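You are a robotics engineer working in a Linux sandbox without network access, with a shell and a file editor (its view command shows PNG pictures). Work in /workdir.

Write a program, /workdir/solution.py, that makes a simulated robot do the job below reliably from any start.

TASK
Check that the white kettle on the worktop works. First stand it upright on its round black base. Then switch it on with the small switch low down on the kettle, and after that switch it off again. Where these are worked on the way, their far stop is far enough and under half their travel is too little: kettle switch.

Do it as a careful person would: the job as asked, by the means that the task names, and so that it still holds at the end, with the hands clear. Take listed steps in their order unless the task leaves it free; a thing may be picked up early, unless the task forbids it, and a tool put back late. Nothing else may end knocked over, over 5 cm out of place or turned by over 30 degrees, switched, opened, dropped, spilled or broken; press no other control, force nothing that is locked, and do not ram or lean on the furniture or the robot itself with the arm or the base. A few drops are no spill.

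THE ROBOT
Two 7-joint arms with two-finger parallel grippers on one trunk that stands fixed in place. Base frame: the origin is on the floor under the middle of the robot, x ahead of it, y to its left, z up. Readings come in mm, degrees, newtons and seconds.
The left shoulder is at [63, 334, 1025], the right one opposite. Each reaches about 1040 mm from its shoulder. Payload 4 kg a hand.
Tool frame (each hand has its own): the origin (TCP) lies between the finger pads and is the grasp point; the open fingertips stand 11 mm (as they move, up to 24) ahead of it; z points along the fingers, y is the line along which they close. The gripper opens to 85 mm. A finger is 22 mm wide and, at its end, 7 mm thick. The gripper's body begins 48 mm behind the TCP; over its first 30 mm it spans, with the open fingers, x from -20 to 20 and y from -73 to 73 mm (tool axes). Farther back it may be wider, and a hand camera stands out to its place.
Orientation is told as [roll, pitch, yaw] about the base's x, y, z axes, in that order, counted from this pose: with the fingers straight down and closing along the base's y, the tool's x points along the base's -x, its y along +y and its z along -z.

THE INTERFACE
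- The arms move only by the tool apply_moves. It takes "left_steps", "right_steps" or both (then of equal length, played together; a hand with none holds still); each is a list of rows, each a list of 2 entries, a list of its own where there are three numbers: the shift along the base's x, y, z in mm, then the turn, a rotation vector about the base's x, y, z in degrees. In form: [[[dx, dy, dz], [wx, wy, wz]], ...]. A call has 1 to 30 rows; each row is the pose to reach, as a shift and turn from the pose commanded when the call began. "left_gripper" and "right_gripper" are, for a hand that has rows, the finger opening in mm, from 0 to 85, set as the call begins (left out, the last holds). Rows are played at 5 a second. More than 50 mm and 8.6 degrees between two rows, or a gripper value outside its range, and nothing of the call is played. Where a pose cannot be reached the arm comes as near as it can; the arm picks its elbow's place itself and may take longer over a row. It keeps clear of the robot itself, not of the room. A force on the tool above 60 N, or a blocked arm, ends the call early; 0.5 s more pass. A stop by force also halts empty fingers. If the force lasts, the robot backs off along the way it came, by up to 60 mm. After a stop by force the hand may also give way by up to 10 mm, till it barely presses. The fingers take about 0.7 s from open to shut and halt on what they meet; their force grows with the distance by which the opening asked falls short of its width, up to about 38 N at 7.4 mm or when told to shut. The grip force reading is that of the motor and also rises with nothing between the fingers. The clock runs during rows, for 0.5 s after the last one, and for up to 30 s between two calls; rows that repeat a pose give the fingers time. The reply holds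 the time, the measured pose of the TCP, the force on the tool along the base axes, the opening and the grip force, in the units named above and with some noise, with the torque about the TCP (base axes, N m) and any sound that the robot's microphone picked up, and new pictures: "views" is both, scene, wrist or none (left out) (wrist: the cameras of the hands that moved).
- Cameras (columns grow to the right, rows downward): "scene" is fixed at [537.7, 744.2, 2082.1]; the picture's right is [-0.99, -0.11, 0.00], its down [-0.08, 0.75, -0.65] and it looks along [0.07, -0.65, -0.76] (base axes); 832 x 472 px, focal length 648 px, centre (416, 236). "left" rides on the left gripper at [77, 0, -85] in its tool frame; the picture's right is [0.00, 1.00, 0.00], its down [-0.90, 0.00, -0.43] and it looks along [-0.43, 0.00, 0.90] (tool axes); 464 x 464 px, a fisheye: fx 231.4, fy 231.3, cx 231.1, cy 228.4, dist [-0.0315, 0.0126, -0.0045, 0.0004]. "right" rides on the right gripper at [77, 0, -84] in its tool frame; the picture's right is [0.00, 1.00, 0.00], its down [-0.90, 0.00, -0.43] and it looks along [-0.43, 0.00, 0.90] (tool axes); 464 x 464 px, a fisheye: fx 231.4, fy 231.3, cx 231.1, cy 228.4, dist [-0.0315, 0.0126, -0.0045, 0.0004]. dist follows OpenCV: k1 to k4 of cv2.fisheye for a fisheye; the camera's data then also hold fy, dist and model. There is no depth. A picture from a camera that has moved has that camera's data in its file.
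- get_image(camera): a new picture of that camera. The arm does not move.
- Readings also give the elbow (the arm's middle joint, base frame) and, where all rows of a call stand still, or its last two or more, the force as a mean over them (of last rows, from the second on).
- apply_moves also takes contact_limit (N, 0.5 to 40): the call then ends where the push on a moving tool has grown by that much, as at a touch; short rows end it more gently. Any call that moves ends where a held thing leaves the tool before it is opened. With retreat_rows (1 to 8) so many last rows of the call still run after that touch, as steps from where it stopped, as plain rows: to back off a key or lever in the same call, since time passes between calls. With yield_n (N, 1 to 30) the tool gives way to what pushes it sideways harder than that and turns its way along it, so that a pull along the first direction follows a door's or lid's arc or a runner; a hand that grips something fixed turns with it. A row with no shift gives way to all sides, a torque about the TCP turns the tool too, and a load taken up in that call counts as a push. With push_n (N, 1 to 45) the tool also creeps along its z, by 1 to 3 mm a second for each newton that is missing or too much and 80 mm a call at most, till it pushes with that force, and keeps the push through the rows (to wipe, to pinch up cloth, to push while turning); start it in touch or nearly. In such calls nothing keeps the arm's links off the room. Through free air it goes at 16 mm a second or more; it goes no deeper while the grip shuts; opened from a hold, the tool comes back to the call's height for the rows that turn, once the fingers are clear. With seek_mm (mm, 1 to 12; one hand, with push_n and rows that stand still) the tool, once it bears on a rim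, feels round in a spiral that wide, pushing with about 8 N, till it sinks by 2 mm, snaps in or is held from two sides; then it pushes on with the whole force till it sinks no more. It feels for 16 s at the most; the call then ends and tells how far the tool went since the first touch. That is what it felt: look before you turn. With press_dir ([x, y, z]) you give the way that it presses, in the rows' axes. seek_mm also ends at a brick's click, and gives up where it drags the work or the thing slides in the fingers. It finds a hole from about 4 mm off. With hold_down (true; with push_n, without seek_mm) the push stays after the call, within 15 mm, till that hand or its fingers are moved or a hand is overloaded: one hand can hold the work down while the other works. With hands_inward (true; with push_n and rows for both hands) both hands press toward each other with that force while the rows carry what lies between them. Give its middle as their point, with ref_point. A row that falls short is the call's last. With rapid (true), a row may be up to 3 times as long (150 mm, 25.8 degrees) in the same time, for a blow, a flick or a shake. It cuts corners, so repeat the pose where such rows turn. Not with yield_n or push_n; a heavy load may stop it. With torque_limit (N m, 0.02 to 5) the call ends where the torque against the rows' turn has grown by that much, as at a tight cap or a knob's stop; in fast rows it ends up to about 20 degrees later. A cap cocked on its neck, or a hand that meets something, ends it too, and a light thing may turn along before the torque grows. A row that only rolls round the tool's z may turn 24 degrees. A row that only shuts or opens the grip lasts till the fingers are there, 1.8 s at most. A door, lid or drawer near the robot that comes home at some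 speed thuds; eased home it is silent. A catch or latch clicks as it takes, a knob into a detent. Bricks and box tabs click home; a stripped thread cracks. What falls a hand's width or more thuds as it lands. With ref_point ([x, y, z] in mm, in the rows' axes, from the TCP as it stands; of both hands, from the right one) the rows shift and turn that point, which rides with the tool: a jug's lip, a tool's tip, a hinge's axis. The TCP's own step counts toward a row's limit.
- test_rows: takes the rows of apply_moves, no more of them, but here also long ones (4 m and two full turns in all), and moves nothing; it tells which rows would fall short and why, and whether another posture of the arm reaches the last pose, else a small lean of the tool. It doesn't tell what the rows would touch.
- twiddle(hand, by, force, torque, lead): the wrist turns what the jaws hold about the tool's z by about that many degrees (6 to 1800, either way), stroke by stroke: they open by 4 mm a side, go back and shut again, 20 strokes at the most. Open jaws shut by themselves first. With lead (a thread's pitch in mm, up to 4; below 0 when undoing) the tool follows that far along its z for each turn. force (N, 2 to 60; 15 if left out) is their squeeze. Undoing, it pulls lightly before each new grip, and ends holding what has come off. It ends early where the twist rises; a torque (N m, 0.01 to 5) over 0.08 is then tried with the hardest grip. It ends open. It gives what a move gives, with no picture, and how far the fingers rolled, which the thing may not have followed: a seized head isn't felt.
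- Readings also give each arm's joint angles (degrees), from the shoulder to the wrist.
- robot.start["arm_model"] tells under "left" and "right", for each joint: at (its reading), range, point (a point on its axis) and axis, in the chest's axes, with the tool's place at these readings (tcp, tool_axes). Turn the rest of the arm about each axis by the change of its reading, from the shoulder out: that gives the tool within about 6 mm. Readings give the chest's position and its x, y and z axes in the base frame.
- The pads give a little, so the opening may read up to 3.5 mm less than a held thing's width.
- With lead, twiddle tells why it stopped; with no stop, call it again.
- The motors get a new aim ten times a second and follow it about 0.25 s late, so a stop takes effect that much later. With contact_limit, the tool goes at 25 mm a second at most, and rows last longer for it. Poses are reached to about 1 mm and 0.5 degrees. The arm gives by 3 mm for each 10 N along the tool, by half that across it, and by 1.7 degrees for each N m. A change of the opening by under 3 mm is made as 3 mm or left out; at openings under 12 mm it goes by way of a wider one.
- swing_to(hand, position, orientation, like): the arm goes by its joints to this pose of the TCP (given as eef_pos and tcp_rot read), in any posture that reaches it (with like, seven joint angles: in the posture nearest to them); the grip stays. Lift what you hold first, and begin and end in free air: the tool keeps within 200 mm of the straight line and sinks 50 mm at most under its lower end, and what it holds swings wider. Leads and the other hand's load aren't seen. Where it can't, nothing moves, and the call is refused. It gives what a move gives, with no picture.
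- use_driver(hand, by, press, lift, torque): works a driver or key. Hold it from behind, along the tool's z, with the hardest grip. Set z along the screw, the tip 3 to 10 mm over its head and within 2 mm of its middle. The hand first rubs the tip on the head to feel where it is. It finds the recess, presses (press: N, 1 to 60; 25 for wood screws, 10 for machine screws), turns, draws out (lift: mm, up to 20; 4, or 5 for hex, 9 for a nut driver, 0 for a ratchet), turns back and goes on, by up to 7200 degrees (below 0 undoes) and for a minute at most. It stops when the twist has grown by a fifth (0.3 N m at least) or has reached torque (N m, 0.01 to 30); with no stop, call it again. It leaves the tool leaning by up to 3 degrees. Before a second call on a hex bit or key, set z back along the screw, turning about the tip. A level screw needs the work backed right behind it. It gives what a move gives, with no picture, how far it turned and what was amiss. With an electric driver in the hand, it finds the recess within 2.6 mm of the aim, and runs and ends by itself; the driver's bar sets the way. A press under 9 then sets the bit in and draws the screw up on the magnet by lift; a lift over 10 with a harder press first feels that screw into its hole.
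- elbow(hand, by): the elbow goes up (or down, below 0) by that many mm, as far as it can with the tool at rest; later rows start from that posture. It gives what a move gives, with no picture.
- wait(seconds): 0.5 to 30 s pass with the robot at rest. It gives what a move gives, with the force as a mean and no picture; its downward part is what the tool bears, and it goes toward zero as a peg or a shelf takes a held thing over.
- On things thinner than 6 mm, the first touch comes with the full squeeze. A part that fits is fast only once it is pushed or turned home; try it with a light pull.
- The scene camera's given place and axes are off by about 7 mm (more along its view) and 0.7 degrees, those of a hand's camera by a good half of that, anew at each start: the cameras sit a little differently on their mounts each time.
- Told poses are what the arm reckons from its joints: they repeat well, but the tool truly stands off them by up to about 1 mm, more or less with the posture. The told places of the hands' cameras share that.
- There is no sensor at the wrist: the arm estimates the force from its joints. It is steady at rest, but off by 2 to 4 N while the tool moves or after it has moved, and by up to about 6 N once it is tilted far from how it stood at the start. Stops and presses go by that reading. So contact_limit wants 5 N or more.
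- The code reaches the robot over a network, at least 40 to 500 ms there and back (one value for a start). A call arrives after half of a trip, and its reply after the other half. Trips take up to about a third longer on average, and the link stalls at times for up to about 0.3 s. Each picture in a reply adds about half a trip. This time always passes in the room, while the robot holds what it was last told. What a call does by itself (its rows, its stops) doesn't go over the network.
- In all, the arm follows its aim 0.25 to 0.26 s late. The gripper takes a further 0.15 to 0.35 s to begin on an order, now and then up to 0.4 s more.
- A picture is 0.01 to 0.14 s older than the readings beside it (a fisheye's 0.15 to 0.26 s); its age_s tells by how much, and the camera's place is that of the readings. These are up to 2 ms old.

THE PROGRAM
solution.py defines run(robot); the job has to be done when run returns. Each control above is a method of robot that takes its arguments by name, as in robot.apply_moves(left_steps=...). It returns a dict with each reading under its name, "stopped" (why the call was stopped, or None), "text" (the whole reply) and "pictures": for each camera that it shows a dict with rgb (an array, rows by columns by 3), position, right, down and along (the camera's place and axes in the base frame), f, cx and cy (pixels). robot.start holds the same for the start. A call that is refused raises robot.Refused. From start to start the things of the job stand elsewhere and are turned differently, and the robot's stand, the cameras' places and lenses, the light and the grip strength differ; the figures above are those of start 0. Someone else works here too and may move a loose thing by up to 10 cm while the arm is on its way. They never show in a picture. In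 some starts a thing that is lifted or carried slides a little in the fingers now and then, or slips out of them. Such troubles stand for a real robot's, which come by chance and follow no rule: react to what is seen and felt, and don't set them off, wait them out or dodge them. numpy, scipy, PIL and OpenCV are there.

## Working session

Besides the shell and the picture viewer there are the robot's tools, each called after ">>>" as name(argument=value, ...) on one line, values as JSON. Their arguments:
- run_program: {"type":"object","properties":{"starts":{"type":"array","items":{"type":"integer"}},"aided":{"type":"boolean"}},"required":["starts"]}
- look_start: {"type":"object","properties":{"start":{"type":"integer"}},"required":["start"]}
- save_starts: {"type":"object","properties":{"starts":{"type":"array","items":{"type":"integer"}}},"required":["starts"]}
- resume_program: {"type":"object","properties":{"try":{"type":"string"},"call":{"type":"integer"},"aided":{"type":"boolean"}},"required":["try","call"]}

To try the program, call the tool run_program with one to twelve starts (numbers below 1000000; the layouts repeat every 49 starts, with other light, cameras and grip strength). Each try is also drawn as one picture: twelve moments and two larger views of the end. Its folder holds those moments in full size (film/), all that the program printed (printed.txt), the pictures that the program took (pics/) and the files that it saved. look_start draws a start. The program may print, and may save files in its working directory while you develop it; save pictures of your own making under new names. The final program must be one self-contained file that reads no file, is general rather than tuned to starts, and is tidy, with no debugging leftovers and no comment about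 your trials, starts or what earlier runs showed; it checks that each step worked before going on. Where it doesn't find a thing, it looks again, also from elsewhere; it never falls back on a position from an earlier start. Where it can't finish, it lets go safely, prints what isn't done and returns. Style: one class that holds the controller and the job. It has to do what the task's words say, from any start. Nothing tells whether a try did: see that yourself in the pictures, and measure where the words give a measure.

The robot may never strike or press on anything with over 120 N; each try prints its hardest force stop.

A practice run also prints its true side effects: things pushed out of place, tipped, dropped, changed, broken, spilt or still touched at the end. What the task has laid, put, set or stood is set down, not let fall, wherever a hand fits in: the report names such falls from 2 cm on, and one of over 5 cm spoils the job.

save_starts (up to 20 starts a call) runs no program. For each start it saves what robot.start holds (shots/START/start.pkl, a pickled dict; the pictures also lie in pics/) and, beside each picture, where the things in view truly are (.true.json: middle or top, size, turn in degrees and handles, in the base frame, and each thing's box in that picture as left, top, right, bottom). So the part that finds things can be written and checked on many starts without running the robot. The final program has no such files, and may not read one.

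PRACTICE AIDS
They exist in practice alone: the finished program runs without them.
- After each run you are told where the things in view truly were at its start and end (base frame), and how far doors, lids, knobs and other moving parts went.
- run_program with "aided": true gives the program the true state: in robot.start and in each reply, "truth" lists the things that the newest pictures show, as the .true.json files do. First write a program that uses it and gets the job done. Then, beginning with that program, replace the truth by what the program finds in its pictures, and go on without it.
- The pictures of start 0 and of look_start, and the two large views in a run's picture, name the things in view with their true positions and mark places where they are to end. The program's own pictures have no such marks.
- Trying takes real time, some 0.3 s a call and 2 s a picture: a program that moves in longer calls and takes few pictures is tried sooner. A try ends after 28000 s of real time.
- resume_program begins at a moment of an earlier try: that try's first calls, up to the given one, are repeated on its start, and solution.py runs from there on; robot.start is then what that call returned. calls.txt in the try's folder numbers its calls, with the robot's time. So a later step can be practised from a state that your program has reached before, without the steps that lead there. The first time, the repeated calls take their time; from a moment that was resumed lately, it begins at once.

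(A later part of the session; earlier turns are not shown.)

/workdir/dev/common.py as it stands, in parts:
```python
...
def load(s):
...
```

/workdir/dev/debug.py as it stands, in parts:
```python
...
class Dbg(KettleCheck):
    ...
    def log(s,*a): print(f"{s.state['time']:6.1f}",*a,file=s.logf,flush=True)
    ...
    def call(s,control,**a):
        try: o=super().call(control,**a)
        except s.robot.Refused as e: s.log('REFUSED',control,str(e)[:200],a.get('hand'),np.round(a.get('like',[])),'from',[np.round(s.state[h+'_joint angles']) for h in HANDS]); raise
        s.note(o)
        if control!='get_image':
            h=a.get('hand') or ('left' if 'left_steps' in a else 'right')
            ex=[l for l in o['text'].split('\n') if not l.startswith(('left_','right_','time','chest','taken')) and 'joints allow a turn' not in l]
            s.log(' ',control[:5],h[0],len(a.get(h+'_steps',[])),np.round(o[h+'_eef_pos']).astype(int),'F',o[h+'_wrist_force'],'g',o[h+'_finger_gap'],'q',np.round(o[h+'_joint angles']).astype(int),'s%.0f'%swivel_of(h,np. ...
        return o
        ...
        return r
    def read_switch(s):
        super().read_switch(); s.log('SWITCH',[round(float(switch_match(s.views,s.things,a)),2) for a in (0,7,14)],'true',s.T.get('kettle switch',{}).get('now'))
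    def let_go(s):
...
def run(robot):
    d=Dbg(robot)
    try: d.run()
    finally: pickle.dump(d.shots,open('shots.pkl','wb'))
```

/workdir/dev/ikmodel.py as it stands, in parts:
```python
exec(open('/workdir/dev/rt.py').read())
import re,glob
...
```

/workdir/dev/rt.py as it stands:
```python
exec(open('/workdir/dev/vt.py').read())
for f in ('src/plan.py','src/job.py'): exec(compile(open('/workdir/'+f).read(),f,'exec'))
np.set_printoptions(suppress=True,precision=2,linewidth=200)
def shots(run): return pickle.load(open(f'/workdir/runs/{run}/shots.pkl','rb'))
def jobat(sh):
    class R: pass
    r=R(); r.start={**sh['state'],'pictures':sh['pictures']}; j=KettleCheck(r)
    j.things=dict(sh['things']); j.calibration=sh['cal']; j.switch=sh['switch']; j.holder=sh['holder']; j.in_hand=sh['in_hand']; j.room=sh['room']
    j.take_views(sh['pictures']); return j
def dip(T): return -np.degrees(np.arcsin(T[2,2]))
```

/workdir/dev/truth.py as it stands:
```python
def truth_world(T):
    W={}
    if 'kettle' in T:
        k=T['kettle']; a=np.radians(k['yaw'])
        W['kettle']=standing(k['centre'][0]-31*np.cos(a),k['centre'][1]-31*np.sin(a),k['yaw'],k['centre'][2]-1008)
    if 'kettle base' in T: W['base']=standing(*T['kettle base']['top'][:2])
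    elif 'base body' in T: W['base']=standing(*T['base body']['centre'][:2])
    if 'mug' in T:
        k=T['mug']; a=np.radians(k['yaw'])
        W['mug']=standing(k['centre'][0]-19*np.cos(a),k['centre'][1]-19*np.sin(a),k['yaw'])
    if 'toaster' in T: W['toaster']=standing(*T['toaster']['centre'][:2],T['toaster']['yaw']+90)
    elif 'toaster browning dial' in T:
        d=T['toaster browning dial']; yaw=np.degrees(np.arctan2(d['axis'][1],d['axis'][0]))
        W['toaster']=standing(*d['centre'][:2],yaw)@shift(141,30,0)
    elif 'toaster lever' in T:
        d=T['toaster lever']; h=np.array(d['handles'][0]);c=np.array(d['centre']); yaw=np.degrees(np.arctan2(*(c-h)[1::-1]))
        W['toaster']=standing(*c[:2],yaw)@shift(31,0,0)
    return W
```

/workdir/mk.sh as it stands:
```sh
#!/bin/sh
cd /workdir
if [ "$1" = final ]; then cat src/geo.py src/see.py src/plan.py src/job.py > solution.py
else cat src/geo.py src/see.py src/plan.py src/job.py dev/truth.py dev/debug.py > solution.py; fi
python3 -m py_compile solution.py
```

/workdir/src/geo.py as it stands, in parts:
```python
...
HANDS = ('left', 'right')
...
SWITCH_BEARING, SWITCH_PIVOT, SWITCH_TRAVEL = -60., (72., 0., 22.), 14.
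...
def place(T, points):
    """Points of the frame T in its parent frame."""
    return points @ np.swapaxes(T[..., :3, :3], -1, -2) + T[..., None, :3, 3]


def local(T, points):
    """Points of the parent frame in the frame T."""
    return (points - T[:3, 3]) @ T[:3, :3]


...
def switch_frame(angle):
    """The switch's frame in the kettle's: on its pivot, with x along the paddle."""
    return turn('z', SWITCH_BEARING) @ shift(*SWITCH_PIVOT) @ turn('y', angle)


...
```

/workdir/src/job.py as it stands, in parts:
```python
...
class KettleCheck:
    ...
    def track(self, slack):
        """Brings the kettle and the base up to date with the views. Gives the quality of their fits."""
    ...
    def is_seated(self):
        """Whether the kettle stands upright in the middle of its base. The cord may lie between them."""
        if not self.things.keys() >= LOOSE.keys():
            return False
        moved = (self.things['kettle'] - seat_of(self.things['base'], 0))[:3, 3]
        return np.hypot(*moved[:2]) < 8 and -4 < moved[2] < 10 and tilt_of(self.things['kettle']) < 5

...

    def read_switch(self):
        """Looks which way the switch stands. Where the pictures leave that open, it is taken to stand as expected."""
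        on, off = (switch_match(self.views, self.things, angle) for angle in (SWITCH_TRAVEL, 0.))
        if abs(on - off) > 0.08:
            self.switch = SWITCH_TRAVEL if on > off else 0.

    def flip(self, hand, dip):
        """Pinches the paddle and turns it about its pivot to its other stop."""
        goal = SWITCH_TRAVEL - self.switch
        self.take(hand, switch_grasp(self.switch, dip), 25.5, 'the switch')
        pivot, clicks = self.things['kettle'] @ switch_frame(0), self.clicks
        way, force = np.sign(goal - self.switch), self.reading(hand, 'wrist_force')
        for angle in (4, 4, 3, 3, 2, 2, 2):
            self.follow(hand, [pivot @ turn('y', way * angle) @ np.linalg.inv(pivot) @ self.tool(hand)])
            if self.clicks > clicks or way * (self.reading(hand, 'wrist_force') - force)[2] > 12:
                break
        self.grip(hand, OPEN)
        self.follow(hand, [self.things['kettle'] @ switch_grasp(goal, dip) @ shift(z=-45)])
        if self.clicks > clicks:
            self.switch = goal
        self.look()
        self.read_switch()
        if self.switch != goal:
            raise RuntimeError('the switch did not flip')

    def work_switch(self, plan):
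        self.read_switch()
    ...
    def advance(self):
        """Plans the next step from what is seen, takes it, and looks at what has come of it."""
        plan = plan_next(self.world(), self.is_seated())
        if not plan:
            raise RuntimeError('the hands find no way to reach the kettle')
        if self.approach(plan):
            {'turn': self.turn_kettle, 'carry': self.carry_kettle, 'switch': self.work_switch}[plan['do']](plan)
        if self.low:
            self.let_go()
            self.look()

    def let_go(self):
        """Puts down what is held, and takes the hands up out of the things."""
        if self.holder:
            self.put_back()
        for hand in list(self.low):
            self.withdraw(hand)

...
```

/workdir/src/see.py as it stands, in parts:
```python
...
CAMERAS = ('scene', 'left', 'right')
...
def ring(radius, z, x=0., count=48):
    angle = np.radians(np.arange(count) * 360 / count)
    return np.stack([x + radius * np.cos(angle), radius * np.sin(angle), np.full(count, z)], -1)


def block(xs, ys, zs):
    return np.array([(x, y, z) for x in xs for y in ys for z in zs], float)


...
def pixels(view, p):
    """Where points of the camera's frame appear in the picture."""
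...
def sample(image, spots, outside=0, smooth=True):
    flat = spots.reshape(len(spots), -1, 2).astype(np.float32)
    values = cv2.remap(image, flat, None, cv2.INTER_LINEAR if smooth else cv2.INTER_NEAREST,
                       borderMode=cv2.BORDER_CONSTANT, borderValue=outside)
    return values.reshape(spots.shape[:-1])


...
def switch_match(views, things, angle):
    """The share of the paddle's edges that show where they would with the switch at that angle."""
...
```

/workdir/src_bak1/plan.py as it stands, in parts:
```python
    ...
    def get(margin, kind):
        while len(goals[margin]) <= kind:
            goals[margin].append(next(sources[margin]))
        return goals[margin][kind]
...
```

View /workdir/out/a.png

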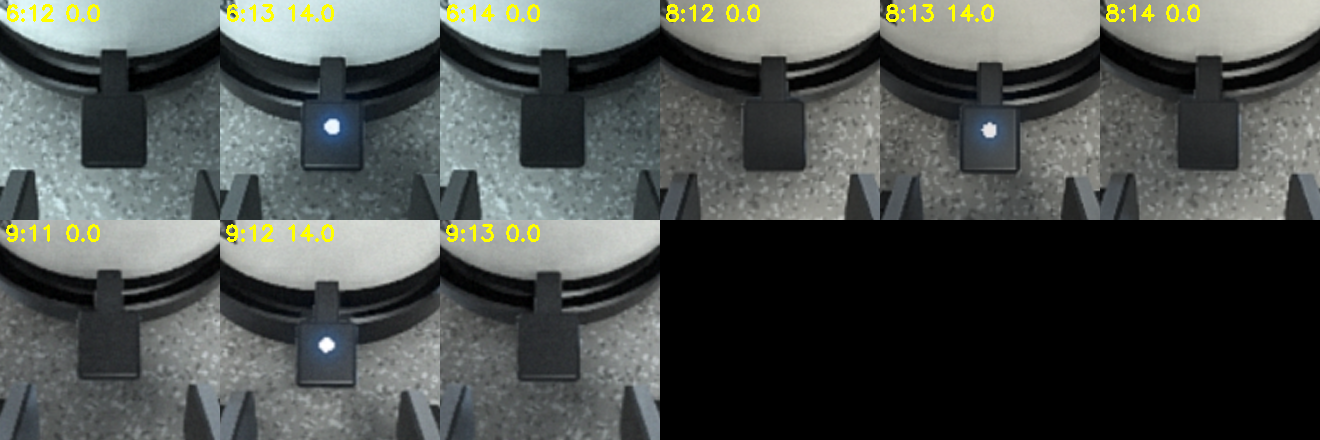

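```bash
cd /workdir && cp -r src src_bak3 && cat >> src/see.py <<'E'


def lamp_glow(view, kettle):
    """How much the brightest spot on the paddle outshines all that lies round it."""
    spots = block(np.arange(30, 48), np.arange(-6, 7), [2])[:, None] + np.concatenate([[(0, 0, 0)], ring(7, 0, count=8)])
    gray = sample(view['gray'], pixels(view, local(view['pose'], place(kettle @ switch_frame(SWITCH_TRAVEL), spots))))
    return (gray[:, 0] - gray[:, 1:].max(1)).max() / view['level']
E
python3 - <<'E'
import re
p='/workdir/src/job.py'; s=open(p).read()
old=s[s.index("    def read_switch(self):"):s.index("    def flip(self")]
new='''    def read_switch(self, hand):
        """Looks whether the switch's lamp is lit, and which way its paddle stands."""
        lit = lamp_glow(self.views[CAMERAS.index(hand)], self.things['kettle']) > 0.35
        down, up = (switch_match(self.views, self.things, angle) for angle in (SWITCH_TRAVEL, 0.))
        self.switch = SWITCH_TRAVEL if lit or down > up + 0.2 else 0.
        self.has_been_on = self.has_been_on or lit

'''
s=s.replace(old,new)
s=s.replace("""        self.read_switch()
        if self.switch != goal:
            raise RuntimeError('the switch did not flip')
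""","""        self.read_switch(hand)
        if self.switch != goal or not self.has_been_on:
            raise RuntimeError('the kettle did not go ' + ('on' if goal else 'off'))
""")
s=s.replace("""        self.read_switch()
        while self.is_seated() and (self.switch or not self.has_been_on):
            self.flip(plan['hand'], plan['dip'])
            self.has_been_on = self.has_been_on or bool(self.switch)
""","""        self.read_switch(plan['hand'])
        while self.is_seated() and (self.switch or not self.has_been_on):
            self.flip(plan['hand'], plan['dip'])
""")
s=s.replace("""                self.let_go()
                lost, setbacks = True, setbacks + 1
                if setbacks > 3:""","""                self.let_go()
                lost, setbacks = True, setbacks + 1
                if setbacks > 5:""")
open(p,'w').write(s)
p='/workdir/dev/debug.py'; s=open(p).read()
s=s.replace("""    def read_switch(s):
        super().read_switch(); s.log('SWITCH',""","""    def read_switch(s,hand):
        super().read_switch(hand); s.log('SWITCH glow %.2f'%lamp_glow(s.views[CAMERAS.index(hand)],s.things['kettle']),""")
s=s.replace("""    finally: pickle.dump(d.shots,open('shots.pkl','wb'))""","""    finally:
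        for sh in d.shots:
            sh['pictures']={c:{**p,'rgb':cv2.imencode('.jpg',np.ascontiguousarray(p['rgb']),[cv2.IMWRITE_JPEG_QUALITY,97])[1]} for c,p in sh['pictures'].items()}
        pickle.dump(d.shots,open('shots.pkl','wb'))""")
open(p,'w').write(s)
p='/workdir/dev/rt.py'; s=open(p).read()
s=s.replace("def shots(run): return pickle.load(open(f'/workdir/runs/{run}/shots.pkl','rb'))","""def shots(run):
    S=pickle.load(open(f'/workdir/runs/{run}/shots.pkl','rb'))
    for sh in S:
        for p in sh['pictures'].values():
            if p['rgb'].ndim<3: p['rgb']=cv2.imdecode(p['rgb'],1)
    return S""")
open(p,'w').write(s)
E
cat > dev/t4.py <<'E'
exec(open('/workdir/dev/rt.py').read())
for run in sys.argv[1:]:
    for i,sh in enumerate(shots(run)):
        st=sh['state']
        for h in HANDS:
            if st[h+'_eef_pos'][2]<1010:
                j=jobat(sh); j.track({'scene':5,'left':5,'right':5})
                print(run,i,lamp_glow(j.views[CAMERAS.index(h)],j.things['kettle']),sh['truth'].get('kettle switch',{}).get('now'))
E
python3 dev/t4.py 020_start6 019_start8 019_start9; ./mk.sh final
```

```text
020_start6 12 0.0050112493 0.0
020_start6 13 0.95374864 14.0
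020_start6 14 -0.0034361214 0.0
019_start8 12 -0.0019536188 0.0
019_start8 13 0.9573649 14.0
019_start8 14 0.001969404 0.0
019_start9 11 0.009003635 0.0
019_start9 12 0.97281826 14.0
019_start9 13 0.0024994838 0.0
```

>>> run_program(starts=[101])

```text
start 101: the program ran to its end; ended at 256 s after 147 calls; force stops 0; side effects: none; picture: runs/021_start101/film.png
truly, at the start (base frame, mm): kettle middle [513.0, -231.0, 1008.0], turned -79.0 degrees; kettle base top [948.0, 93.0, 927.0], turned 100.0 degrees; kettle switch middle [423.0, -274.0, 932.0], turned to -0.0 degrees (shut 0.0, open 14.0); kettle lid middle [508.0, -204.0, 1109.0], turned to -0.0 degrees (shut 0.0, open 82.0); mug middle [590.0, 94.0, 957.0], turned 154.0 degrees; toaster browning dial middle [628.0, -433.0, 948.0], turned to 100.0 degrees (shut 0.0, open 250.0); toaster lever middle [740.0, -414.0, 1036.0], slid to -0.0 (shut 0.0, open 76.0); toaster middle [770.0, -417.0, 1005.0], turned -96.0 degrees
truly, at the end (base frame, mm): kettle middle [917.0, 85.0, 1024.0], turned -167.0 degrees; kettle switch middle [873.0, 174.0, 948.0], turned to 0.0 degrees (shut 0.0, open 14.0); kettle lid middle [945.0, 91.0, 1125.0], turned to -0.0 degrees (shut 0.0, open 82.0); tap spout middle [978.0, 545.0, 1182.0], turned to 0.0 degrees (shut 0.0, open 60.0); toaster lever middle [740.0, -414.0, 1036.0], slid to -0.0 (shut 0.0, open 76.0); toaster browning dial middle [628.0, -433.0, 948.0], turned to 100.0 degrees (shut 0.0, open 250.0); mug middle [590.0, 94.0, 957.0], turned 154.0 degrees; kettle base middle [948.0, 93.0, 921.0], turned -170.0 degrees; toaster middle [770.0, -417.0, 1005.0], turned -96.0 degrees
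truly, parts that move: kettle switch turns from 0 (shut) to 14 (open) degrees: -0 at the start, -0 to 14 on the way, 0 at the end; kettle lid turns from 0 (shut) to 82 (open) degrees: -0 at the start, -0 to -0 on the way, -0 at the end; toaster browning dial turns from 0 (shut) to 250 (open) degrees: 100 at the start, 100 to 100 on the way, 100 at the end; toaster lever slides from 0 (shut) to 76 (open) mm: -0 at the start, -0 to -0 on the way, -0 at the end; top pantry unit drawer slides from 0 (shut) to 475 (open) mm: 0 at the start, 0 to 0 on the way, 0 at the end; toaster cancel button slides from 0 (shut) to 2 (open) mm: -0 at the start, -0 to -0 on the way, -0 at the end; tap lever turns from 0 (shut) to 40 (open) degrees: -0 at the start, -0 to -0 on the way, -0 at the end; tap spout turns from 0 (shut) to 60 (open) degrees: 0 at the start, 0 to 0 on the way, 0 at the end
The kettle stands on its base and has been switched on and off.
```

```bash
cd /workdir && ./mk.sh
```

```text
(no output)
```

>>> run_program(starts=[1,2,5,18,30,37,39,43], aided=true)

```text
start 1: the program ran to its end; ended at 238 s after 116 calls; force stops 0; side effects: none; picture: runs/022_start1/film.png
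truly, at the start (base frame, mm): kettle middle [628.0, -68.0, 1008.0], turned 2.0 degrees; kettle base top [881.0, 202.0, 927.0], turned 125.0 degrees; kettle switch middle [656.0, -163.0, 932.0], turned to -0.0 degrees (shut 0.0, open 14.0); kettle lid middle [600.0, -68.0, 1109.0], turned to -0.0 degrees (shut 0.0, open 82.0); mug middle [573.0, 220.0, 957.0], turned 164.0 degrees; toaster browning dial middle [699.0, -293.0, 948.0], turned to 100.0 degrees (shut 0.0, open 250.0)
truly, at the end (base frame, mm): kettle middle [851.0, 198.0, 1024.0], turned -172.0 degrees; kettle switch middle [814.0, 291.0, 948.0], turned to 0.0 degrees (shut 0.0, open 14.0); kettle lid middle [879.0, 201.0, 1125.0], turned to -0.0 degrees (shut 0.0, open 82.0); mug middle [573.0, 220.0, 957.0], turned 164.0 degrees; toaster browning dial middle [699.0, -293.0, 948.0], turned to 100.0 degrees (shut 0.0, open 250.0); toaster lever middle [807.0, -255.0, 1036.0], slid to -0.0 (shut 0.0, open 76.0); tap spout middle [879.0, 730.0, 1182.0], turned to 0.0 degrees (shut 0.0, open 60.0); kettle base middle [881.0, 202.0, 921.0], turned -145.0 degrees
truly, parts that move: kettle switch turns from 0 (shut) to 14 (open) degrees: -0 at the start, -0 to 14 on the way, 0 at the end; kettle lid turns from 0 (shut) to 82 (open) degrees: -0 at the start, -0 to -0 on the way, -0 at the end; toaster browning dial turns from 0 (shut) to 250 (open) degrees: 100 at the start, 100 to 100 on the way, 100 at the end; toaster lever slides from 0 (shut) to 76 (open) mm: -0 at the start, -0 to -0 on the way, -0 at the end; toaster cancel button slides from 0 (shut) to 2 (open) mm: -0 at the start, -0 to -0 on the way, -0 at the end; top pantry unit drawer slides from 0 (shut) to 475 (open) mm: 0 at the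 start, 0 to 0 on the way, 0 at the end; tap spout turns from 0 (shut) to 60 (open) degrees: 0 at the start, 0 to 0 on the way, 0 at the end; tap lever turns from 0 (shut) to 40 (open) degrees: -0 at the start, -0 to -0 on the way, -0 at the end
The kettle stands on its base and has been switched on and off.

start 2: the program ran to its end; ended at 334 s after 146 calls; force stops 0; side effects: none; picture: runs/022_start2/film.png
truly, at the start (base frame, mm): kettle middle [782.0, 24.0, 1008.0], turned 44.0 degrees; kettle base top [788.0, 312.0, 927.0], turned -169.0 degrees; kettle switch middle [866.0, -30.0, 932.0], turned to -0.0 degrees (shut 0.0, open 14.0); mug middle [588.0, 258.0, 957.0], turned 165.0 degrees; kettle lid middle [761.0, 5.0, 1109.0], turned to -0.0 degrees (shut 0.0, open 82.0)
truly, at the end (base frame, mm): kettle middle [758.0, 313.0, 1024.0], turned 175.0 degrees; kettle switch middle [742.0, 411.0, 948.0], turned to 0.0 degrees (shut 0.0, open 14.0); kettle lid middle [786.0, 311.0, 1125.0], turned to -0.0 degrees (shut 0.0, open 82.0); tap spout middle [882.0, 776.0, 1182.0], turned to 0.0 degrees (shut 0.0, open 60.0); mug middle [588.0, 258.0, 957.0], turned 165.0 degrees; kettle base middle [788.0, 312.0, 921.0], turned -79.0 degrees; toaster browning dial middle [726.0, -251.0, 948.0], turned to 100.0 degrees (shut 0.0, open 250.0); toaster lever middle [833.0, -211.0, 1036.0], slid to -0.0 (shut 0.0, open 76.0)
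truly, parts that move: kettle switch turns from 0 (shut) to 14 (open) degrees: -0 at the start, -0 to 14 on the way, 0 at the end; kettle lid turns from 0 (shut) to 82 (open) degrees: -0 at the start, -0 to -0 on the way, -0 at the end; toaster browning dial turns from 0 (shut) to 250 (open) degrees: 100 at the start, 100 to 100 on the way, 100 at the end; toaster lever slides from 0 (shut) to 76 (open) mm: -0 at the start, -0 to -0 on the way, -0 at the end; toaster cancel button slides from 0 (shut) to 2 (open) mm: -0 at the start, -0 to -0 on the way, -0 at the end; top pantry unit drawer slides from 0 (shut) to 475 (open) mm: 0 at the start, 0 to 0 on the way, 0 at the end; second pantry unit drawer slides from 0 (shut) to 475 (open) mm: 0 at the start, 0 to 0 on the way, 0 at the end; tap spout turns from 0 (shut) to 60 (open) degrees: 0 at the start, 0 to 0 on the way, 0 at the end
Setback: the kettle did not get where it was sent
The kettle stands on its base and has been switched on and off.

start 5: the program ran to its end; ended at 285 s after 135 calls; force stops 0; side effects: none; picture: runs/022_start5/film.png
truly, at the start (base frame, mm): kettle middle [641.0, -55.0, 1008.0], turned -80.0 degrees; kettle base top [956.0, 131.0, 930.0], turned -166.0 degrees; kettle switch middle [550.0, -96.0, 932.0], turned to -0.0 degrees (shut 0.0, open 14.0); kettle lid middle [637.0, -28.0, 1109.0], turned to -0.0 degrees (shut 0.0, open 82.0); mug middle [598.0, 207.0, 957.0], turned 164.0 degrees
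truly, at the end (base frame, mm): kettle middle [922.0, 124.0, 1026.0], turned -170.0 degrees; kettle switch middle [885.0, 215.0, 948.0], turned to 0.0 degrees (shut 0.0, open 14.0); kettle lid middle [946.0, 129.0, 1128.0], turned to -0.0 degrees (shut 0.0, open 82.0); mug middle [598.0, 207.0, 957.0], turned 164.0 degrees; toaster browning dial middle [729.0, -304.0, 948.0], turned to 100.0 degrees (shut 0.0, open 250.0); kettle base middle [955.0, 127.0, 925.0], turned -69.0 degrees; toaster lever middle [836.0, -266.0, 1036.0], slid to -0.0 (shut 0.0, open 76.0)
truly, parts that move: kettle switch turns from 0 (shut) to 14 (open) degrees: -0 at the start, -0 to 14 on the way, 0 at the end; kettle lid turns from 0 (shut) to 82 (open) degrees: -0 at the start, -0 to -0 on the way, -0 at the end; toaster browning dial turns from 0 (shut) to 250 (open) degrees: 100 at the start, 100 to 100 on the way, 100 at the end; toaster lever slides from 0 (shut) to 76 (open) mm: -0 at the start, -0 to -0 on the way, -0 at the end; top pantry unit drawer slides from 0 (shut) to 475 (open) mm: 0 at the start, 0 to 0 on the way, 0 at the end; toaster cancel button slides from 0 (shut) to 2 (open) mm: -0 at the start, -0 to -0 on the way, -0 at the end; tap lever turns from 0 (shut) to 40 (open) degrees: -0 at the start, -0 to -0 on the way, -0 at the end
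The kettle stands on its base and has been switched on and off.

start 18: the program ran to its end; ended at 124 s after 75 calls; force stops 0; side effects: none; picture: runs/022_start18/film.png
truly, at the start (base frame, mm): kettle middle [614.0, 40.0, 1008.0], turned -159.0 degrees; kettle base top [936.0, 244.0, 927.0], turned 21.0 degrees; kettle switch middle [557.0, 121.0, 932.0], turned to -0.0 degrees (shut 0.0, open 14.0); kettle lid middle [641.0, 49.0, 1109.0], turned to -0.0 degrees (shut 0.0, open 82.0); mug middle [614.0, 221.0, 957.0], turned 161.0 degrees
truly, at the end (base frame, mm): kettle middle [791.0, 143.0, 1015.0], turned -173.0 degrees; kettle base top [936.0, 244.0, 927.0], turned 21.0 degrees; kettle switch middle [766.0, 244.0, 945.0], turned to 0.0 degrees (shut 0.0, open 14.0); mug middle [614.0, 221.0, 957.0], turned 161.0 degrees; kettle lid middle [802.0, 134.0, 1119.0], turned to -0.0 degrees (shut 0.0, open 82.0); toaster browning dial middle [719.0, -296.0, 948.0], turned to 100.0 degrees (shut 0.0, open 250.0); toaster lever middle [827.0, -263.0, 1036.0], slid to -0.0 (shut 0.0, open 76.0)
truly, parts that move: kettle switch turns from 0 (shut) to 14 (open) degrees: -0 at the start, -0 to -0 on the way, 0 at the end; kettle lid turns from 0 (shut) to 82 (open) degrees: -0 at the start, -0 to -0 on the way, -0 at the end; toaster browning dial turns from 0 (shut) to 250 (open) degrees: 100 at the start, 100 to 100 on the way, 100 at the end; toaster lever slides from 0 (shut) to 76 (open) mm: -0 at the start, -0 to -0 on the way, -0 at the end; toaster cancel button slides from 0 (shut) to 2 (open) mm: -0 at the start, -0 to -0 on the way, -0 at the end; top pantry unit drawer slides from 0 (shut) to 475 (open)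 mm: 0 at the start, 0 to 0 on the way, 0 at the end
Setback: the kettle did not get where it was sent
Setback: the hands find no way to reach the kettle
Setback: the hands find no way to reach the kettle
Setback: the hands find no way to reach the kettle
Setback: the hands find no way to reach the kettle
Setback: the hands find no way to reach the kettle
Not done: stand the kettle on its base, switch it on, switch it off

start 30: the program ran to its end; ended at 77 s after 39 calls; force stops 0; side effects: none; picture: runs/022_start30/film.png
truly, at the start (base frame, mm): kettle middle [831.0, -4.0, 1008.0], turned 4.0 degrees; kettle base top [928.0, 336.0, 927.0], turned 134.0 degrees; kettle switch middle [862.0, -99.0, 932.0], turned to -0.0 degrees (shut 0.0, open 14.0); mug middle [658.0, 254.0, 957.0], turned 163.0 degrees
truly, at the end (base frame, mm): kettle middle [837.0, -5.0, 1008.0], turned 1.0 degrees; kettle base top [928.0, 336.0, 927.0], turned 134.0 degrees; kettle switch middle [863.0, -101.0, 932.0], turned to 0.0 degrees (shut 0.0, open 14.0); mug middle [658.0, 254.0, 957.0], turned 163.0 degrees
truly, parts that move: kettle switch turns from 0 (shut) to 14 (open) degrees: -0 at the start, -0 to -0 on the way, 0 at the end; kettle lid turns from 0 (shut) to 82 (open) degrees: -0 at the start, -0 to -0 on the way, -0 at the end; toaster lever slides from 0 (shut) to 76 (open) mm: -0 at the start, -0 to -0 on the way, -0 at the end; top pantry unit drawer slides from 0 (shut) to 475 (open) mm: 0 at the start, 0 to 0 on the way, 0 at the end; toaster browning dial turns from 0 (shut) to 250 (open) degrees: 100 at the start, 100 to 100 on the way, 100 at the end
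Setback: the fingers did not close on the handle
Setback: the hands find no way to reach the kettle
Setback: the hands find no way to reach the kettle
Setback: the hands find no way to reach the kettle
Setback: the hands find no way to reach the kettle
Setback: the hands find no way to reach the kettle
Not done: stand the kettle on its base, switch it on, switch it off

start 37: the program ran to its end; ended at 229 s after 114 calls; force stops 0; side effects: none; picture: runs/022_start37/film.png
truly, at the start (base frame, mm): kettle middle [788.0, 19.0, 1008.0], turned -34.0 degrees; kettle base top [868.0, 198.0, 927.0], turned -54.0 degrees; kettle switch middle [754.0, -75.0, 932.0], turned to -0.0 degrees (shut 0.0, open 14.0); mug middle [614.0, 255.0, 957.0], turned 167.0 degrees; kettle lid middle [765.0, 35.0, 1109.0], turned to -0.0 degrees (shut 0.0, open 82.0)
truly, at the end (base frame, mm): kettle middle [834.0, 188.0, 1026.0], turned -170.0 degrees; kettle switch middle [795.0, 282.0, 953.0], turned to 0.0 degrees (shut 0.0, open 14.0); kettle lid middle [858.0, 189.0, 1128.0], turned to -0.0 degrees (shut 0.0, open 82.0); mug middle [614.0, 255.0, 957.0], turned 167.0 degrees; kettle base middle [869.0, 198.0, 921.0], turned 36.0 degrees
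truly, parts that move: kettle switch turns from 0 (shut) to 14 (open) degrees: -0 at the start, -0 to 14 on the way, 0 at the end; kettle lid turns from 0 (shut) to 82 (open) degrees: -0 at the start, -0 to -0 on the way, -0 at the end; toaster lever slides from 0 (shut) to 76 (open) mm: -0 at the start, -0 to -0 on the way, -0 at the end; toaster browning dial turns from 0 (shut) to 250 (open) degrees: 100 at the start, 100 to 100 on the way, 100 at the end; toaster cancel button slides from 0 (shut) to 2 (open) mm: -0 at the start, -0 to -0 on the way, -0 at the end; top pantry unit drawer slides from 0 (shut) to 475 (open) mm: 0 at the start, 0 to 0 on the way, 0 at the end; second pantry unit drawer slides from 0 (shut) to 475 (open) mm: 0 at the start, 0 to 0 on the way, 0 at the end
The kettle stands on its base and has been switched on and off.

start 39: the program ran to its end; ended at 272 s after 151 calls; force stops 0; side effects: none; picture: runs/022_start39/film.png
truly, at the start (base frame, mm): kettle middle [538.0, 7.0, 1008.0], turned -55.0 degrees; kettle base top [944.0, 191.0, 928.0], turned 128.0 degrees; kettle switch middle [472.0, -68.0, 932.0], turned to -0.0 degrees (shut 0.0, open 14.0); kettle lid middle [522.0, 30.0, 1109.0], turned to -0.0 degrees (shut 0.0, open 82.0); mug middle [569.0, 222.0, 957.0], turned 161.0 degrees; toaster browning dial middle [671.0, -296.0, 948.0], turned to 100.0 degrees (shut 0.0, open 250.0)
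truly, at the end (base frame, mm): kettle middle [915.0, 181.0, 1025.0], turned -156.0 degrees; kettle switch middle [854.0, 258.0, 948.0], turned to 0.0 degrees (shut 0.0, open 14.0); kettle lid middle [940.0, 194.0, 1126.0], turned to -0.0 degrees (shut 0.0, open 82.0); mug middle [569.0, 222.0, 957.0], turned 161.0 degrees; toaster browning dial middle [671.0, -296.0, 948.0], turned to 100.0 degrees (shut 0.0, open 250.0); toaster lever middle [780.0, -264.0, 1036.0], slid to -0.0 (shut 0.0, open 76.0); kettle base middle [944.0, 191.0, 923.0], turned -142.0 degrees
truly, parts that move: kettle switch turns from 0 (shut) to 14 (open) degrees: -0 at the start, -0 to 14 on the way, 0 at the end; kettle lid turns from 0 (shut) to 82 (open) degrees: -0 at the start, -0 to -0 on the way, -0 at the end; toaster browning dial turns from 0 (shut) to 250 (open) degrees: 100 at the start, 100 to 100 on the way, 100 at the end; toaster lever slides from 0 (shut) to 76 (open) mm: -0 at the start, -0 to -0 on the way, -0 at the end; top pantry unit drawer slides from 0 (shut) to 475 (open) mm: 0 at the start, 0 to 0 on the way, 0 at the end; toaster cancel button slides from 0 (shut) to 2 (open) mm: -0 at the start, -0 to -0 on the way, -0 at the end; second pantry unit drawer slides from 0 (shut) to 475 (open) mm: 0 at the start, 0 to 0 on the way, 0 at the end; tap lever turns from 0 (shut) to 40 (open) degrees: -0 at the start, -0 to -0 on the way, -0 at the end
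The kettle stands on its base and has been switched on and off.

start 43: the program ran to its end; ended at 489 s after 231 calls; force stops 0; side effects: none; picture: runs/022_start43/film.png
truly, at the start (base frame, mm): kettle middle [626.0, 491.0, 1008.0], turned 29.0 degrees; kettle base top [853.0, 227.0, 931.0], turned -44.0 degrees; kettle switch middle [694.0, 418.0, 932.0], turned to -0.0 degrees (shut 0.0, open 14.0); toaster lever middle [562.0, 168.0, 1036.0], slid to -0.0 (shut 0.0, open 76.0); toaster middle [586.0, 148.0, 1005.0], turned -131.0 degrees; toaster plug middle [713.0, -79.0, 1080.0], turned -131.0 degrees; toaster browning dial middle [460.0, 217.0, 948.0], turned to 100.0 degrees (shut 0.0, open 250.0); kettle lid middle [602.0, 477.0, 1109.0], turned to -0.0 degrees (shut 0.0, open 82.0); toaster cord middle [710.0, -31.0, 944.0]
truly, at the end (base frame, mm): kettle middle [815.0, 219.0, 1027.0], turned 177.0 degrees; kettle switch middle [798.0, 320.0, 955.0], turned to 0.0 degrees (shut 0.0, open 14.0); kettle lid middle [840.0, 213.0, 1128.0], turned to -0.0 degrees (shut 0.0, open 82.0); kettle base plug middle [928.0, 171.0, 1080.0], turned -131.0 degrees; toaster lever middle [562.0, 168.0, 1036.0], slid to -0.0 (shut 0.0, open 76.0); toaster middle [586.0, 148.0, 1005.0], turned -131.0 degrees; kettle base middle [849.0, 226.0, 925.0], turned 45.0 degrees; kettle base cord middle [904.0, 234.0, 938.0]; mug middle [729.0, 671.0, 957.0], turned 119.0 degrees
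truly, parts that move: kettle switch turns from 0 (shut) to 14 (open) degrees: -0 at the start, -0 to 14 on the way, 0 at the end; toaster lever slides from 0 (shut) to 76 (open) mm: -0 at the start, -0 to -0 on the way, -0 at the end; toaster browning dial turns from 0 (shut) to 250 (open) degrees: 100 at the start, 100 to 100 on the way, 100 at the end; kettle lid turns from 0 (shut) to 82 (open) degrees: -0 at the start, -0 to -0 on the way, -0 at the end; toaster cancel button slides from 0 (shut) to 2 (open) mm: -0 at the start, -0 to -0 on the way, -0 at the end
The kettle stands on its base and has been switched on and off.
```

```bash
cd /workdir; grep -v spot runs/022_start18/log.txt | cut -c1-230 | sed -n '4,60p'; echo; grep -v spot runs/022_start30/log.txt | cut -c1-200 | head -24
```

```text
  13.1 LOOK1 k q0.89 [644.9  53.3 909.3] y-158 t0.4 err[ 2.   2.2 -0.7  0.8] ; b q0.88 [937.  246.7 909.5] y-0 t0.1 err[ 1.   2.7 -0.5  0. ] tt0 0.2s
  13.1 PLAN left carry to -168 n19 True [  45.   29.  -38.   86.  -77. -106.   70.] [-20, -20, -20, -20, -20, -20, -20, -20, -30, -30, -30, -30, -40, -40, -40, -40, -50, -50, -50]
  25.5   swing l 0 [ 599  -20 1346] F [-6.4, 4.7, -2.0] g 85.1 q [ 39  25 -31  84 -69 -81  64] s-15   
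  27.6   swing l 0 [ 520    4 1290] F [-5.0, 4.1, -2.5] g 85.1 q [  46   30  -35   86  -77 -105   70] s-19   
  27.6 LOOK2 k q0.86 [644.2  51.7 909.9] y-158 t0.2 err[ 1.3  0.6 -0.1  0.6] ; b q0.86 [936.1 246.2 910.3] y-0 t0.1 err[0.1 2.2 0.3 0. ] tt0 0.1s
  38.9   apply l 9 [ 520    3 1063] F [-7.2, 4.5, -0.4] g 50.6 q [  57   47  -18  101  -83 -102   34] s-13   
  38.9 LOOK3 k q0.85 [643.7  51.6 910.4] y-158 t0.1 err[0.8 0.5 0.4 0.6] ; b q0.86 [936.2 245.5 910.3] y-0 t0.1 err[0.2 1.5 0.3 0. ] tt0 0.1s
  42.7   apply l 3 [ 562   19 1064] F [-7.4, 5.2, -1.5] g 50.6 q [ 53  47 -16 100 -80 -97  36] s-12   
  44.8   apply l 3 [ 562   19 1064] F [-7.5, 5.5, -1.5] g 23.0 q [ 53  46 -16 100 -80 -97  36] s-12   
  46.0   elbow l 0 [ 561   19 1064] F [-8.1, 5.6, -1.4] g 23.0 q [  48   48  -24  100  -77 -102   37] s-18   
  47.5   apply l 3 [ 563   20 1099] F [-5.9, 5.1, -16.1] g 23.0 q [  47   43  -25   99  -78 -100   43] s-17 t49  
  47.5 LOOK4 k q0.81 [643.   52.3 942.9] y-158 t1.1 err[-0.7  0.7 -0.1  0.2] ; b q0.85 [938.  246.7 910.2] y-0 t0.1 err[2.  2.7 0.2 0. ] tt1 0.1s
  49.8   elbow l 0 [ 563   20 1099] F [-6.1, 4.9, -15.4] g 23.0 q [  48   44  -24   99  -77 -101   42] s-17 t49  
  51.1   apply l 2 [ 577    0 1103] F [-6.5, 5.8, -4.1] g 22.7 q [ 48  45 -24  94 -77 -99  46] s-17 t41  
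  52.1   elbow l 0 [ 576   -1 1102] F [-9.2, 4.9, -2.3] g 22.7 q [ 48  45 -24  94 -77 -99  46] s-17 t41  
  53.9   apply l 2 [ 566  -20 1102] F [-4.8, 4.2, -5.3] g 22.1 q [ 47  42 -25 103 -71 -94  42] s-17 t46  
  55.0   elbow l 0 [ 566  -20 1102] F [-5.4, 4.4, -5.6] g 22.1 q [ 44  43 -30 102 -69 -96  43] s-20 t45  
  56.3   apply l 3 [ 599  -28 1102] F [-7.6, 4.6, -3.7] g 22.1 q [ 43  44 -28  98 -67 -93  46] s-19 t35  
  57.6   apply l 2 [ 619  -15 1101] F [-7.6, 3.7, -6.1] g 22.1 q [ 41  44 -27  98 -65 -91  45] s-19 t32  
  58.7   apply l 2 [ 637   -2 1102] F [-6.0, 3.6, -5.7] g 22.1 q [ 38  44 -26  98 -63 -88  44] s-18 t31  
  58.7 LOOK5 k q0.81 [684.7  11.1 931.5] y-169 t16.7 err[-27.7  -2.8  -4.5   0. ] ; b q0.87 [936.9 245.8 910.3] y-0 t0.1 err[0.9 1.8 0.3 0. ] tt17 0.2s
  61.1   elbow l 0 [ 637   -2 1102] F [-5.9, 3.7, -5.4] g 22.1 q [ 36  45 -30  98 -62 -90  46] s-21 t30  
  62.6   apply l 3 [ 650    9 1100] F [-7.5, 3.5, -2.5] g 22.7 q [  38   54  -21   98  -49 -104   34] s-17 t23  
  63.6   elbow l 0 [ 650   10 1099] F [-7.6, 3.1, -1.8] g 23.0 q [  38   54  -21   98  -49 -104   34] s-17 t23  
  64.7   apply l 2 [ 671   24 1099] F [-9.4, 2.9, -1.2] g 23.0 q [  36   54  -20   97  -48 -102   33] s-16 t20  
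  66.1   elbow l 0 [ 671   24 1099] F [-10.2, 3.3, -1.5] g 23.0 q [  30   57  -31   97  -42 -107   39] s-25 t18  
  67.2   apply l 2 [ 690   35 1098] F [-8.2, 3.2, -2.2] g 22.7 q [  28   57  -30   97  -40 -104   38] s-24 t16  
  68.4   elbow l 0 [ 690   36 1098] F [-8.5, 2.9, -2.5] g 23.0 q [  24   59  -37   97  -36 -107   42] s-31 t15  
  69.7   apply l 3 [ 696   70 1096] F [-5.9, 1.9, -2.6] g 23.0 q [  21   58  -36  101  -34 -107   40] s-29 t20  
  70.8   apply l 2 [ 715   83 1097] F [-7.7, 3.3, -4.4] g 23.0 q [  19   57  -34  100  -33 -104   40] s-28 t17  
  70.8 LOOK6 k q0.76 [775.4  89.1 928.9] y-170 t14.9 err[-23.1  -7.3  -4.1   0.1] ; b q0.87 [937.5 245.1 910.1] y-0 t0.1 err[1.5 1.1 0.1 0. ] tt14 0.2s
  73.3   elbow l 0 [ 715   83 1097] F [-7.5, 4.3, -3.7] g 23.0 q [  17   59  -38  100  -31 -105   42] s-32 t17  
  74.6   apply l 3 [ 716  115 1090] F [-8.3, 3.9, -9.4] g 23.0 q [  17   65  -29   98  -22 -115   37] s-26 t15  
  77.8   elbow l 0 [ 715  114 1092] F [-6.5, 3.6, -10.6] g 23.0 q [ 60  67  40 100 -62 -78  -2] s37 t16  
  79.2   apply l 2 [ 735  122 1084] F [-8.8, 4.3, -2.4] g 22.7 q [ 58  67  40  98 -60 -76  -4] s37 t14  the left wrist leant on something, up to 60 N | hardest press of base, trunk or arm so far: 60 N | stops so far: 1 | stopped i
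  79.2 SETBACK RuntimeError: the kettle did not get where it was sent
  80.4   apply l 2 [ 728  121 1080] F [-6.7, 3.4, -2.7] g 23.7 q [ 59  67  40  99 -60 -77  -4] s37 t13  the left wrist leant on something, up to 25 N | hardest press of base, trunk or arm so far: 60 N | stops so far: 2 | stopped i
  82.6   apply l 21 [ 726  124 1080] F [-5.9, 4.6, -4.3] g 23.7 q [ 58  67  39  99 -61 -77  -4] s36   the left wrist leant on something, up to 70 N | hardest press of base, trunk or arm so far: 69 N | stops so far: 3 | stopped in 
  84.3   apply l 3 [ 725  124 1079] F [-11.3, 3.4, -3.5] g 49.9 q [ 58  67  39  99 -61 -77  -4] s36   the left wrist leant on something, up to 19 N | hardest press of base, trunk or arm so far: 69 N | stops so far: 3
  94.7   apply l 9 [ 679  140 1289] F [-6.4, 3.9, -1.7] g 49.9 q [ 62  52  47  99 -59 -82  -2] s36   hardest press of base, trunk or arm so far: 69 N | stops so far: 3
 100.7   swing l 0 [ 736  204 1246] F [-4.8, 2.5, -0.3] g 49.9 q [ 20  14  14  87 -25  16   6] s4   hardest press of base, trunk or arm so far: 69 N | stops so far: 3
 104.5   swing l 0 [ 470  290 1290] F [-0.1, 1.7, -0.5] g 49.9 q [ 3 -8  3 79 -8 75 13] s-1   hardest press of base, trunk or arm so far: 69 N | stops so far: 3
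 106.4   apply l 3 [ 470  290 1290] F [0.0, 1.8, -0.5] g 85.1 q [ 3 -8  3 79 -8 75 13] s-1   hardest press of base, trunk or arm so far: 69 N | stops so far: 3
 108.2   swing r 0 [ 470 -290 1290] F [2.0, 0.9, 1.2] g 85.1 q [-11   1   8  71 -32  93  62] s-0  ('like', array([-18,   2,   0,  70, -32,  93,  62])) hardest press of base, trunk or arm so far: 69 N | stops so far: 3
 108.2 LOOK7 k q0.88 [838.8 159.7 924.3] y-172 t11.8 err[17.  12.9  7.3  0.7] ; b q0.84 [937.1 245.8 909.3] y0 t0.1 err[ 1.1  1.8 -0.7  0. ] tt12 0.2s
 108.2 SETBACK RuntimeError: the hands find no way to reach the kettle
 112.0   swing r 0 [ 470 -290 1290] F [1.9, 1.0, 1.0] g 85.1 q [-11   1   8  71 -32  93  62] s-0  ('like', array([-18,   2,   0,  70, -32,  93,  62])) hardest press of base, trunk or arm so far: 69 N | stops so far: 3
 112.0 LOOK8 k q0.88 [838.8 159.5 924.5] y-172 t11.8 err[17.  12.7  7.5  0.6] ; b q0.84 [937.  245.7 909.7] y-0 t0.1 err[ 1.   1.7 -0.3  0. ] tt12 0.1s
 112.0 SETBACK RuntimeError: the hands find no way to reach the kettle
 115.8   swing r 0 [ 470 -290 1290] F [2.0, 0.8, 1.2] g 85.1 q [-11   1   8  71 -32  93  62] s-0  ('like', array([-18,   2,   0,  70, -32,  93,  62])) hardest press of base, trunk or arm so far: 69 N | stops so far: 3
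 115.8 LOOK9 k q0.88 [838.8 159.4 924.6] y-172 t11.8 err[17.1 12.6  7.6  0.6] ; b q0.84 [937.1 245.5 909.6] y-0 t0.1 err[ 1.1  1.5 -0.4  0. ] tt12 0.1s
 115.8 SETBACK RuntimeError: the hands find no way to reach the kettle
 119.5   swing r 0 [ 470 -290 1290] F [1.9, 1.0, 1.3] g 85.1 q [-11   1   8  71 -32  93  62] s-0  ('like', array([-18,   2,   0,  70, -32,  93,  62])) hardest press of base, trunk or arm so far: 69 N | stops so far: 3
 119.5 LOOK10 k q0.89 [838.9 159.3 924.6] y-172 t11.8 err[17.1 12.5  7.6  0.6] ; b q0.84 [937.1 245.4 909.8] y-0 t0.1 err[ 1.1  1.4 -0.2  0. ] tt12 0.1s
 119.5 SETBACK RuntimeError: the hands find no way to reach the kettle
 123.3   swing r 0 [ 470 -290 1290] F [2.0, 1.1, 1.3] g 85.1 q [-11   1   8  71 -32  93  62] s-0  ('like', array([-18,   2,   0,  70, -32,  93,  62])) hardest press of base, trunk or arm so far: 69 N | stops so far: 3
 123.3 LOOK11 k q0.89 [838.9 159.1 924.6] y-172 t11.9 err[17.2 12.3  7.6  0.6] ; b q0.84 [937.  245.3 909.8] y-0 t0.1 err[ 1.   1.3 -0.2  0. ] tt12 0.1s

   0.0 LOOK0 k q0.83 [801.1  -8.2 910. ] y4 t0.2 err[ 1.  -2.   0.  -0.3] ; b q0.73 [927.9 333.1 910.3] y-0 t0.1 err[-0.1 -2.9  0.3  0. ] tt0 0.8s
   8.2   swing l 0 [ 470  290 1290] F [-1.6, -2.5, 1.3] g 85.1 q [ -2  -8   1  79 -12  76  21] s-0   
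  13.1   swing r 0 [ 470 -290 1290] F [2.0, -0.3, 1.8] g 85.1 q [ -3   1  15  71 -32  92  62] s-0  ('like', array([-18,   1,   0,  71, -32,  92,  61])) 
  13.1 LOOK1 k q0.86 [799.3  -6.5 909.5] y4 t0.4 err[-0.7 -0.3 -0.5 -0.3] ; b q0.79 [927.2 335.3 909.8] y-0 t0.4 err[-0.8 -0.7 -0.2  0. ] tt0 0.1s
  13.1 PLAN left turn 70 lean 70 [ -6.  52. -23.  29. -54.  61.  -2.] []
  20.0   swing l 0 [ 837   62 1290] F [-2.1, -3.7, 1.5] g 85.1 q [ -5  52 -20  28 -56  62  -2] s-18   
  20.0 LOOK2 k q0.84 [799.3  -6.6 910.2] y4 t0.2 err[-0.8 -0.4  0.2 -0.1] ; b q0.76 [927.6 334.8 910.1] y-0 t0.3 err[-0.4 -1.2  0.1  0. ] tt0 0.1s
  28.8   apply l 8 [ 872   48 1107] F [-1.4, -4.6, 3.7] g 50.4 q [ -3  64 -18  29 -53  60  -2] s-17   
  28.8 LOOK3 k q0.83 [799.8  -6.2 910.5] y4 t0.1 err[-0.2 -0.1  0.5 -0.2] ; b q0.78 [927.6 333.9 910.4] y-0 t0.3 err[-0.4 -2.1  0.4  0. ] tt0 0.1s
  31.8   apply l 3 [ 891   11 1094] F [-2.4, -3.4, 1.5] g 50.4 q [  2  71 -16  15 -51  62  -9] s-15   
  33.5   apply l 3 [ 891   10 1094] F [-1.8, -6.4, 1.7] g 27.3 q [  3  71 -15  13 -51  63 -11] s-14   
  33.5 SETBACK RuntimeError: the fingers did not close on the handle
  35.1   apply l 3 [ 891   11 1093] F [-2.2, -1.3, 2.9] g 49.5 q [  3  71 -15  14 -51  63 -10] s-15   
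  44.9   apply l 10 [ 837   62 1290] F [-2.0, -3.6, 1.6] g 49.5 q [ -5  53 -22  28 -54  61  -3] s-19   
  48.4   swing l 0 [ 469  290 1290] F [-0.1, -2.6, 2.3] g 49.5 q [ -3  -8   0  79 -12  76  21] s-0   
  50.1   apply l 3 [ 470  290 1290] F [-1.0, -1.9, 1.9] g 85.1 q [ -3  -8   0  79 -12  76  20] s-0   
  51.5   swing r 0 [ 470 -290 1290] F [2.3, -1.2, 1.7] g 85.1 q [ -3   1  15  71 -32  92  62] s-0  ('like', array([-18,   1,   0,  71, -32,  92,  61])) 
  51.5 LOOK4 k q0.84 [805.1  -6.  909.6] y1 t0.3 err[-0.9 -0.5 -0.4 -0.2] ; b q0.79 [927.5 334.9 909.7] y-0 t0.4 err[-0.5 -1.1 -0.3  0. ] tt0 0.2s
  51.5 SETBACK RuntimeError: the hands find no way to reach the kettle
  58.0   swing r 0 [ 470 -290 1290] F [2.3, -1.2, 1.6] g 85.1 q [ -3   1  15  71 -32  92  62] s-0  ('like', array([-18,   1,   0,  71, -32,  92,  61])) 
  58.0 LOOK5 k q0.83 [805.4  -5.9 909.8] y1 t0.3 err[-0.6 -0.3 -0.2 -0.2] ; b q0.80 [927.7 335.2 909.9] y-0 t0.3 err[-0.3 -0.8 -0.1  0. ] tt0 0.1s
  58.0 SETBACK RuntimeError: the hands find no way to reach the kettle
  64.4   swing r 0 [ 470 -290 1290] F [2.2, -1.1, 1.6] g 85.1 q [ -3   1  15  71 -32  92  62] s-0  ('like', array([-18,   1,   0,  71, -32,  92,  61])) 
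  64.4 LOOK6 k q0.83 [805.5  -5.7 909.8] y1 t0.3 err[-0.5 -0.2 -0.2 -0.2] ; b q0.80 [927.8 335.3 909.9] y-0 t0.3 err[-0.2 -0.7 -0.1  0. ] tt0 0.1s
```

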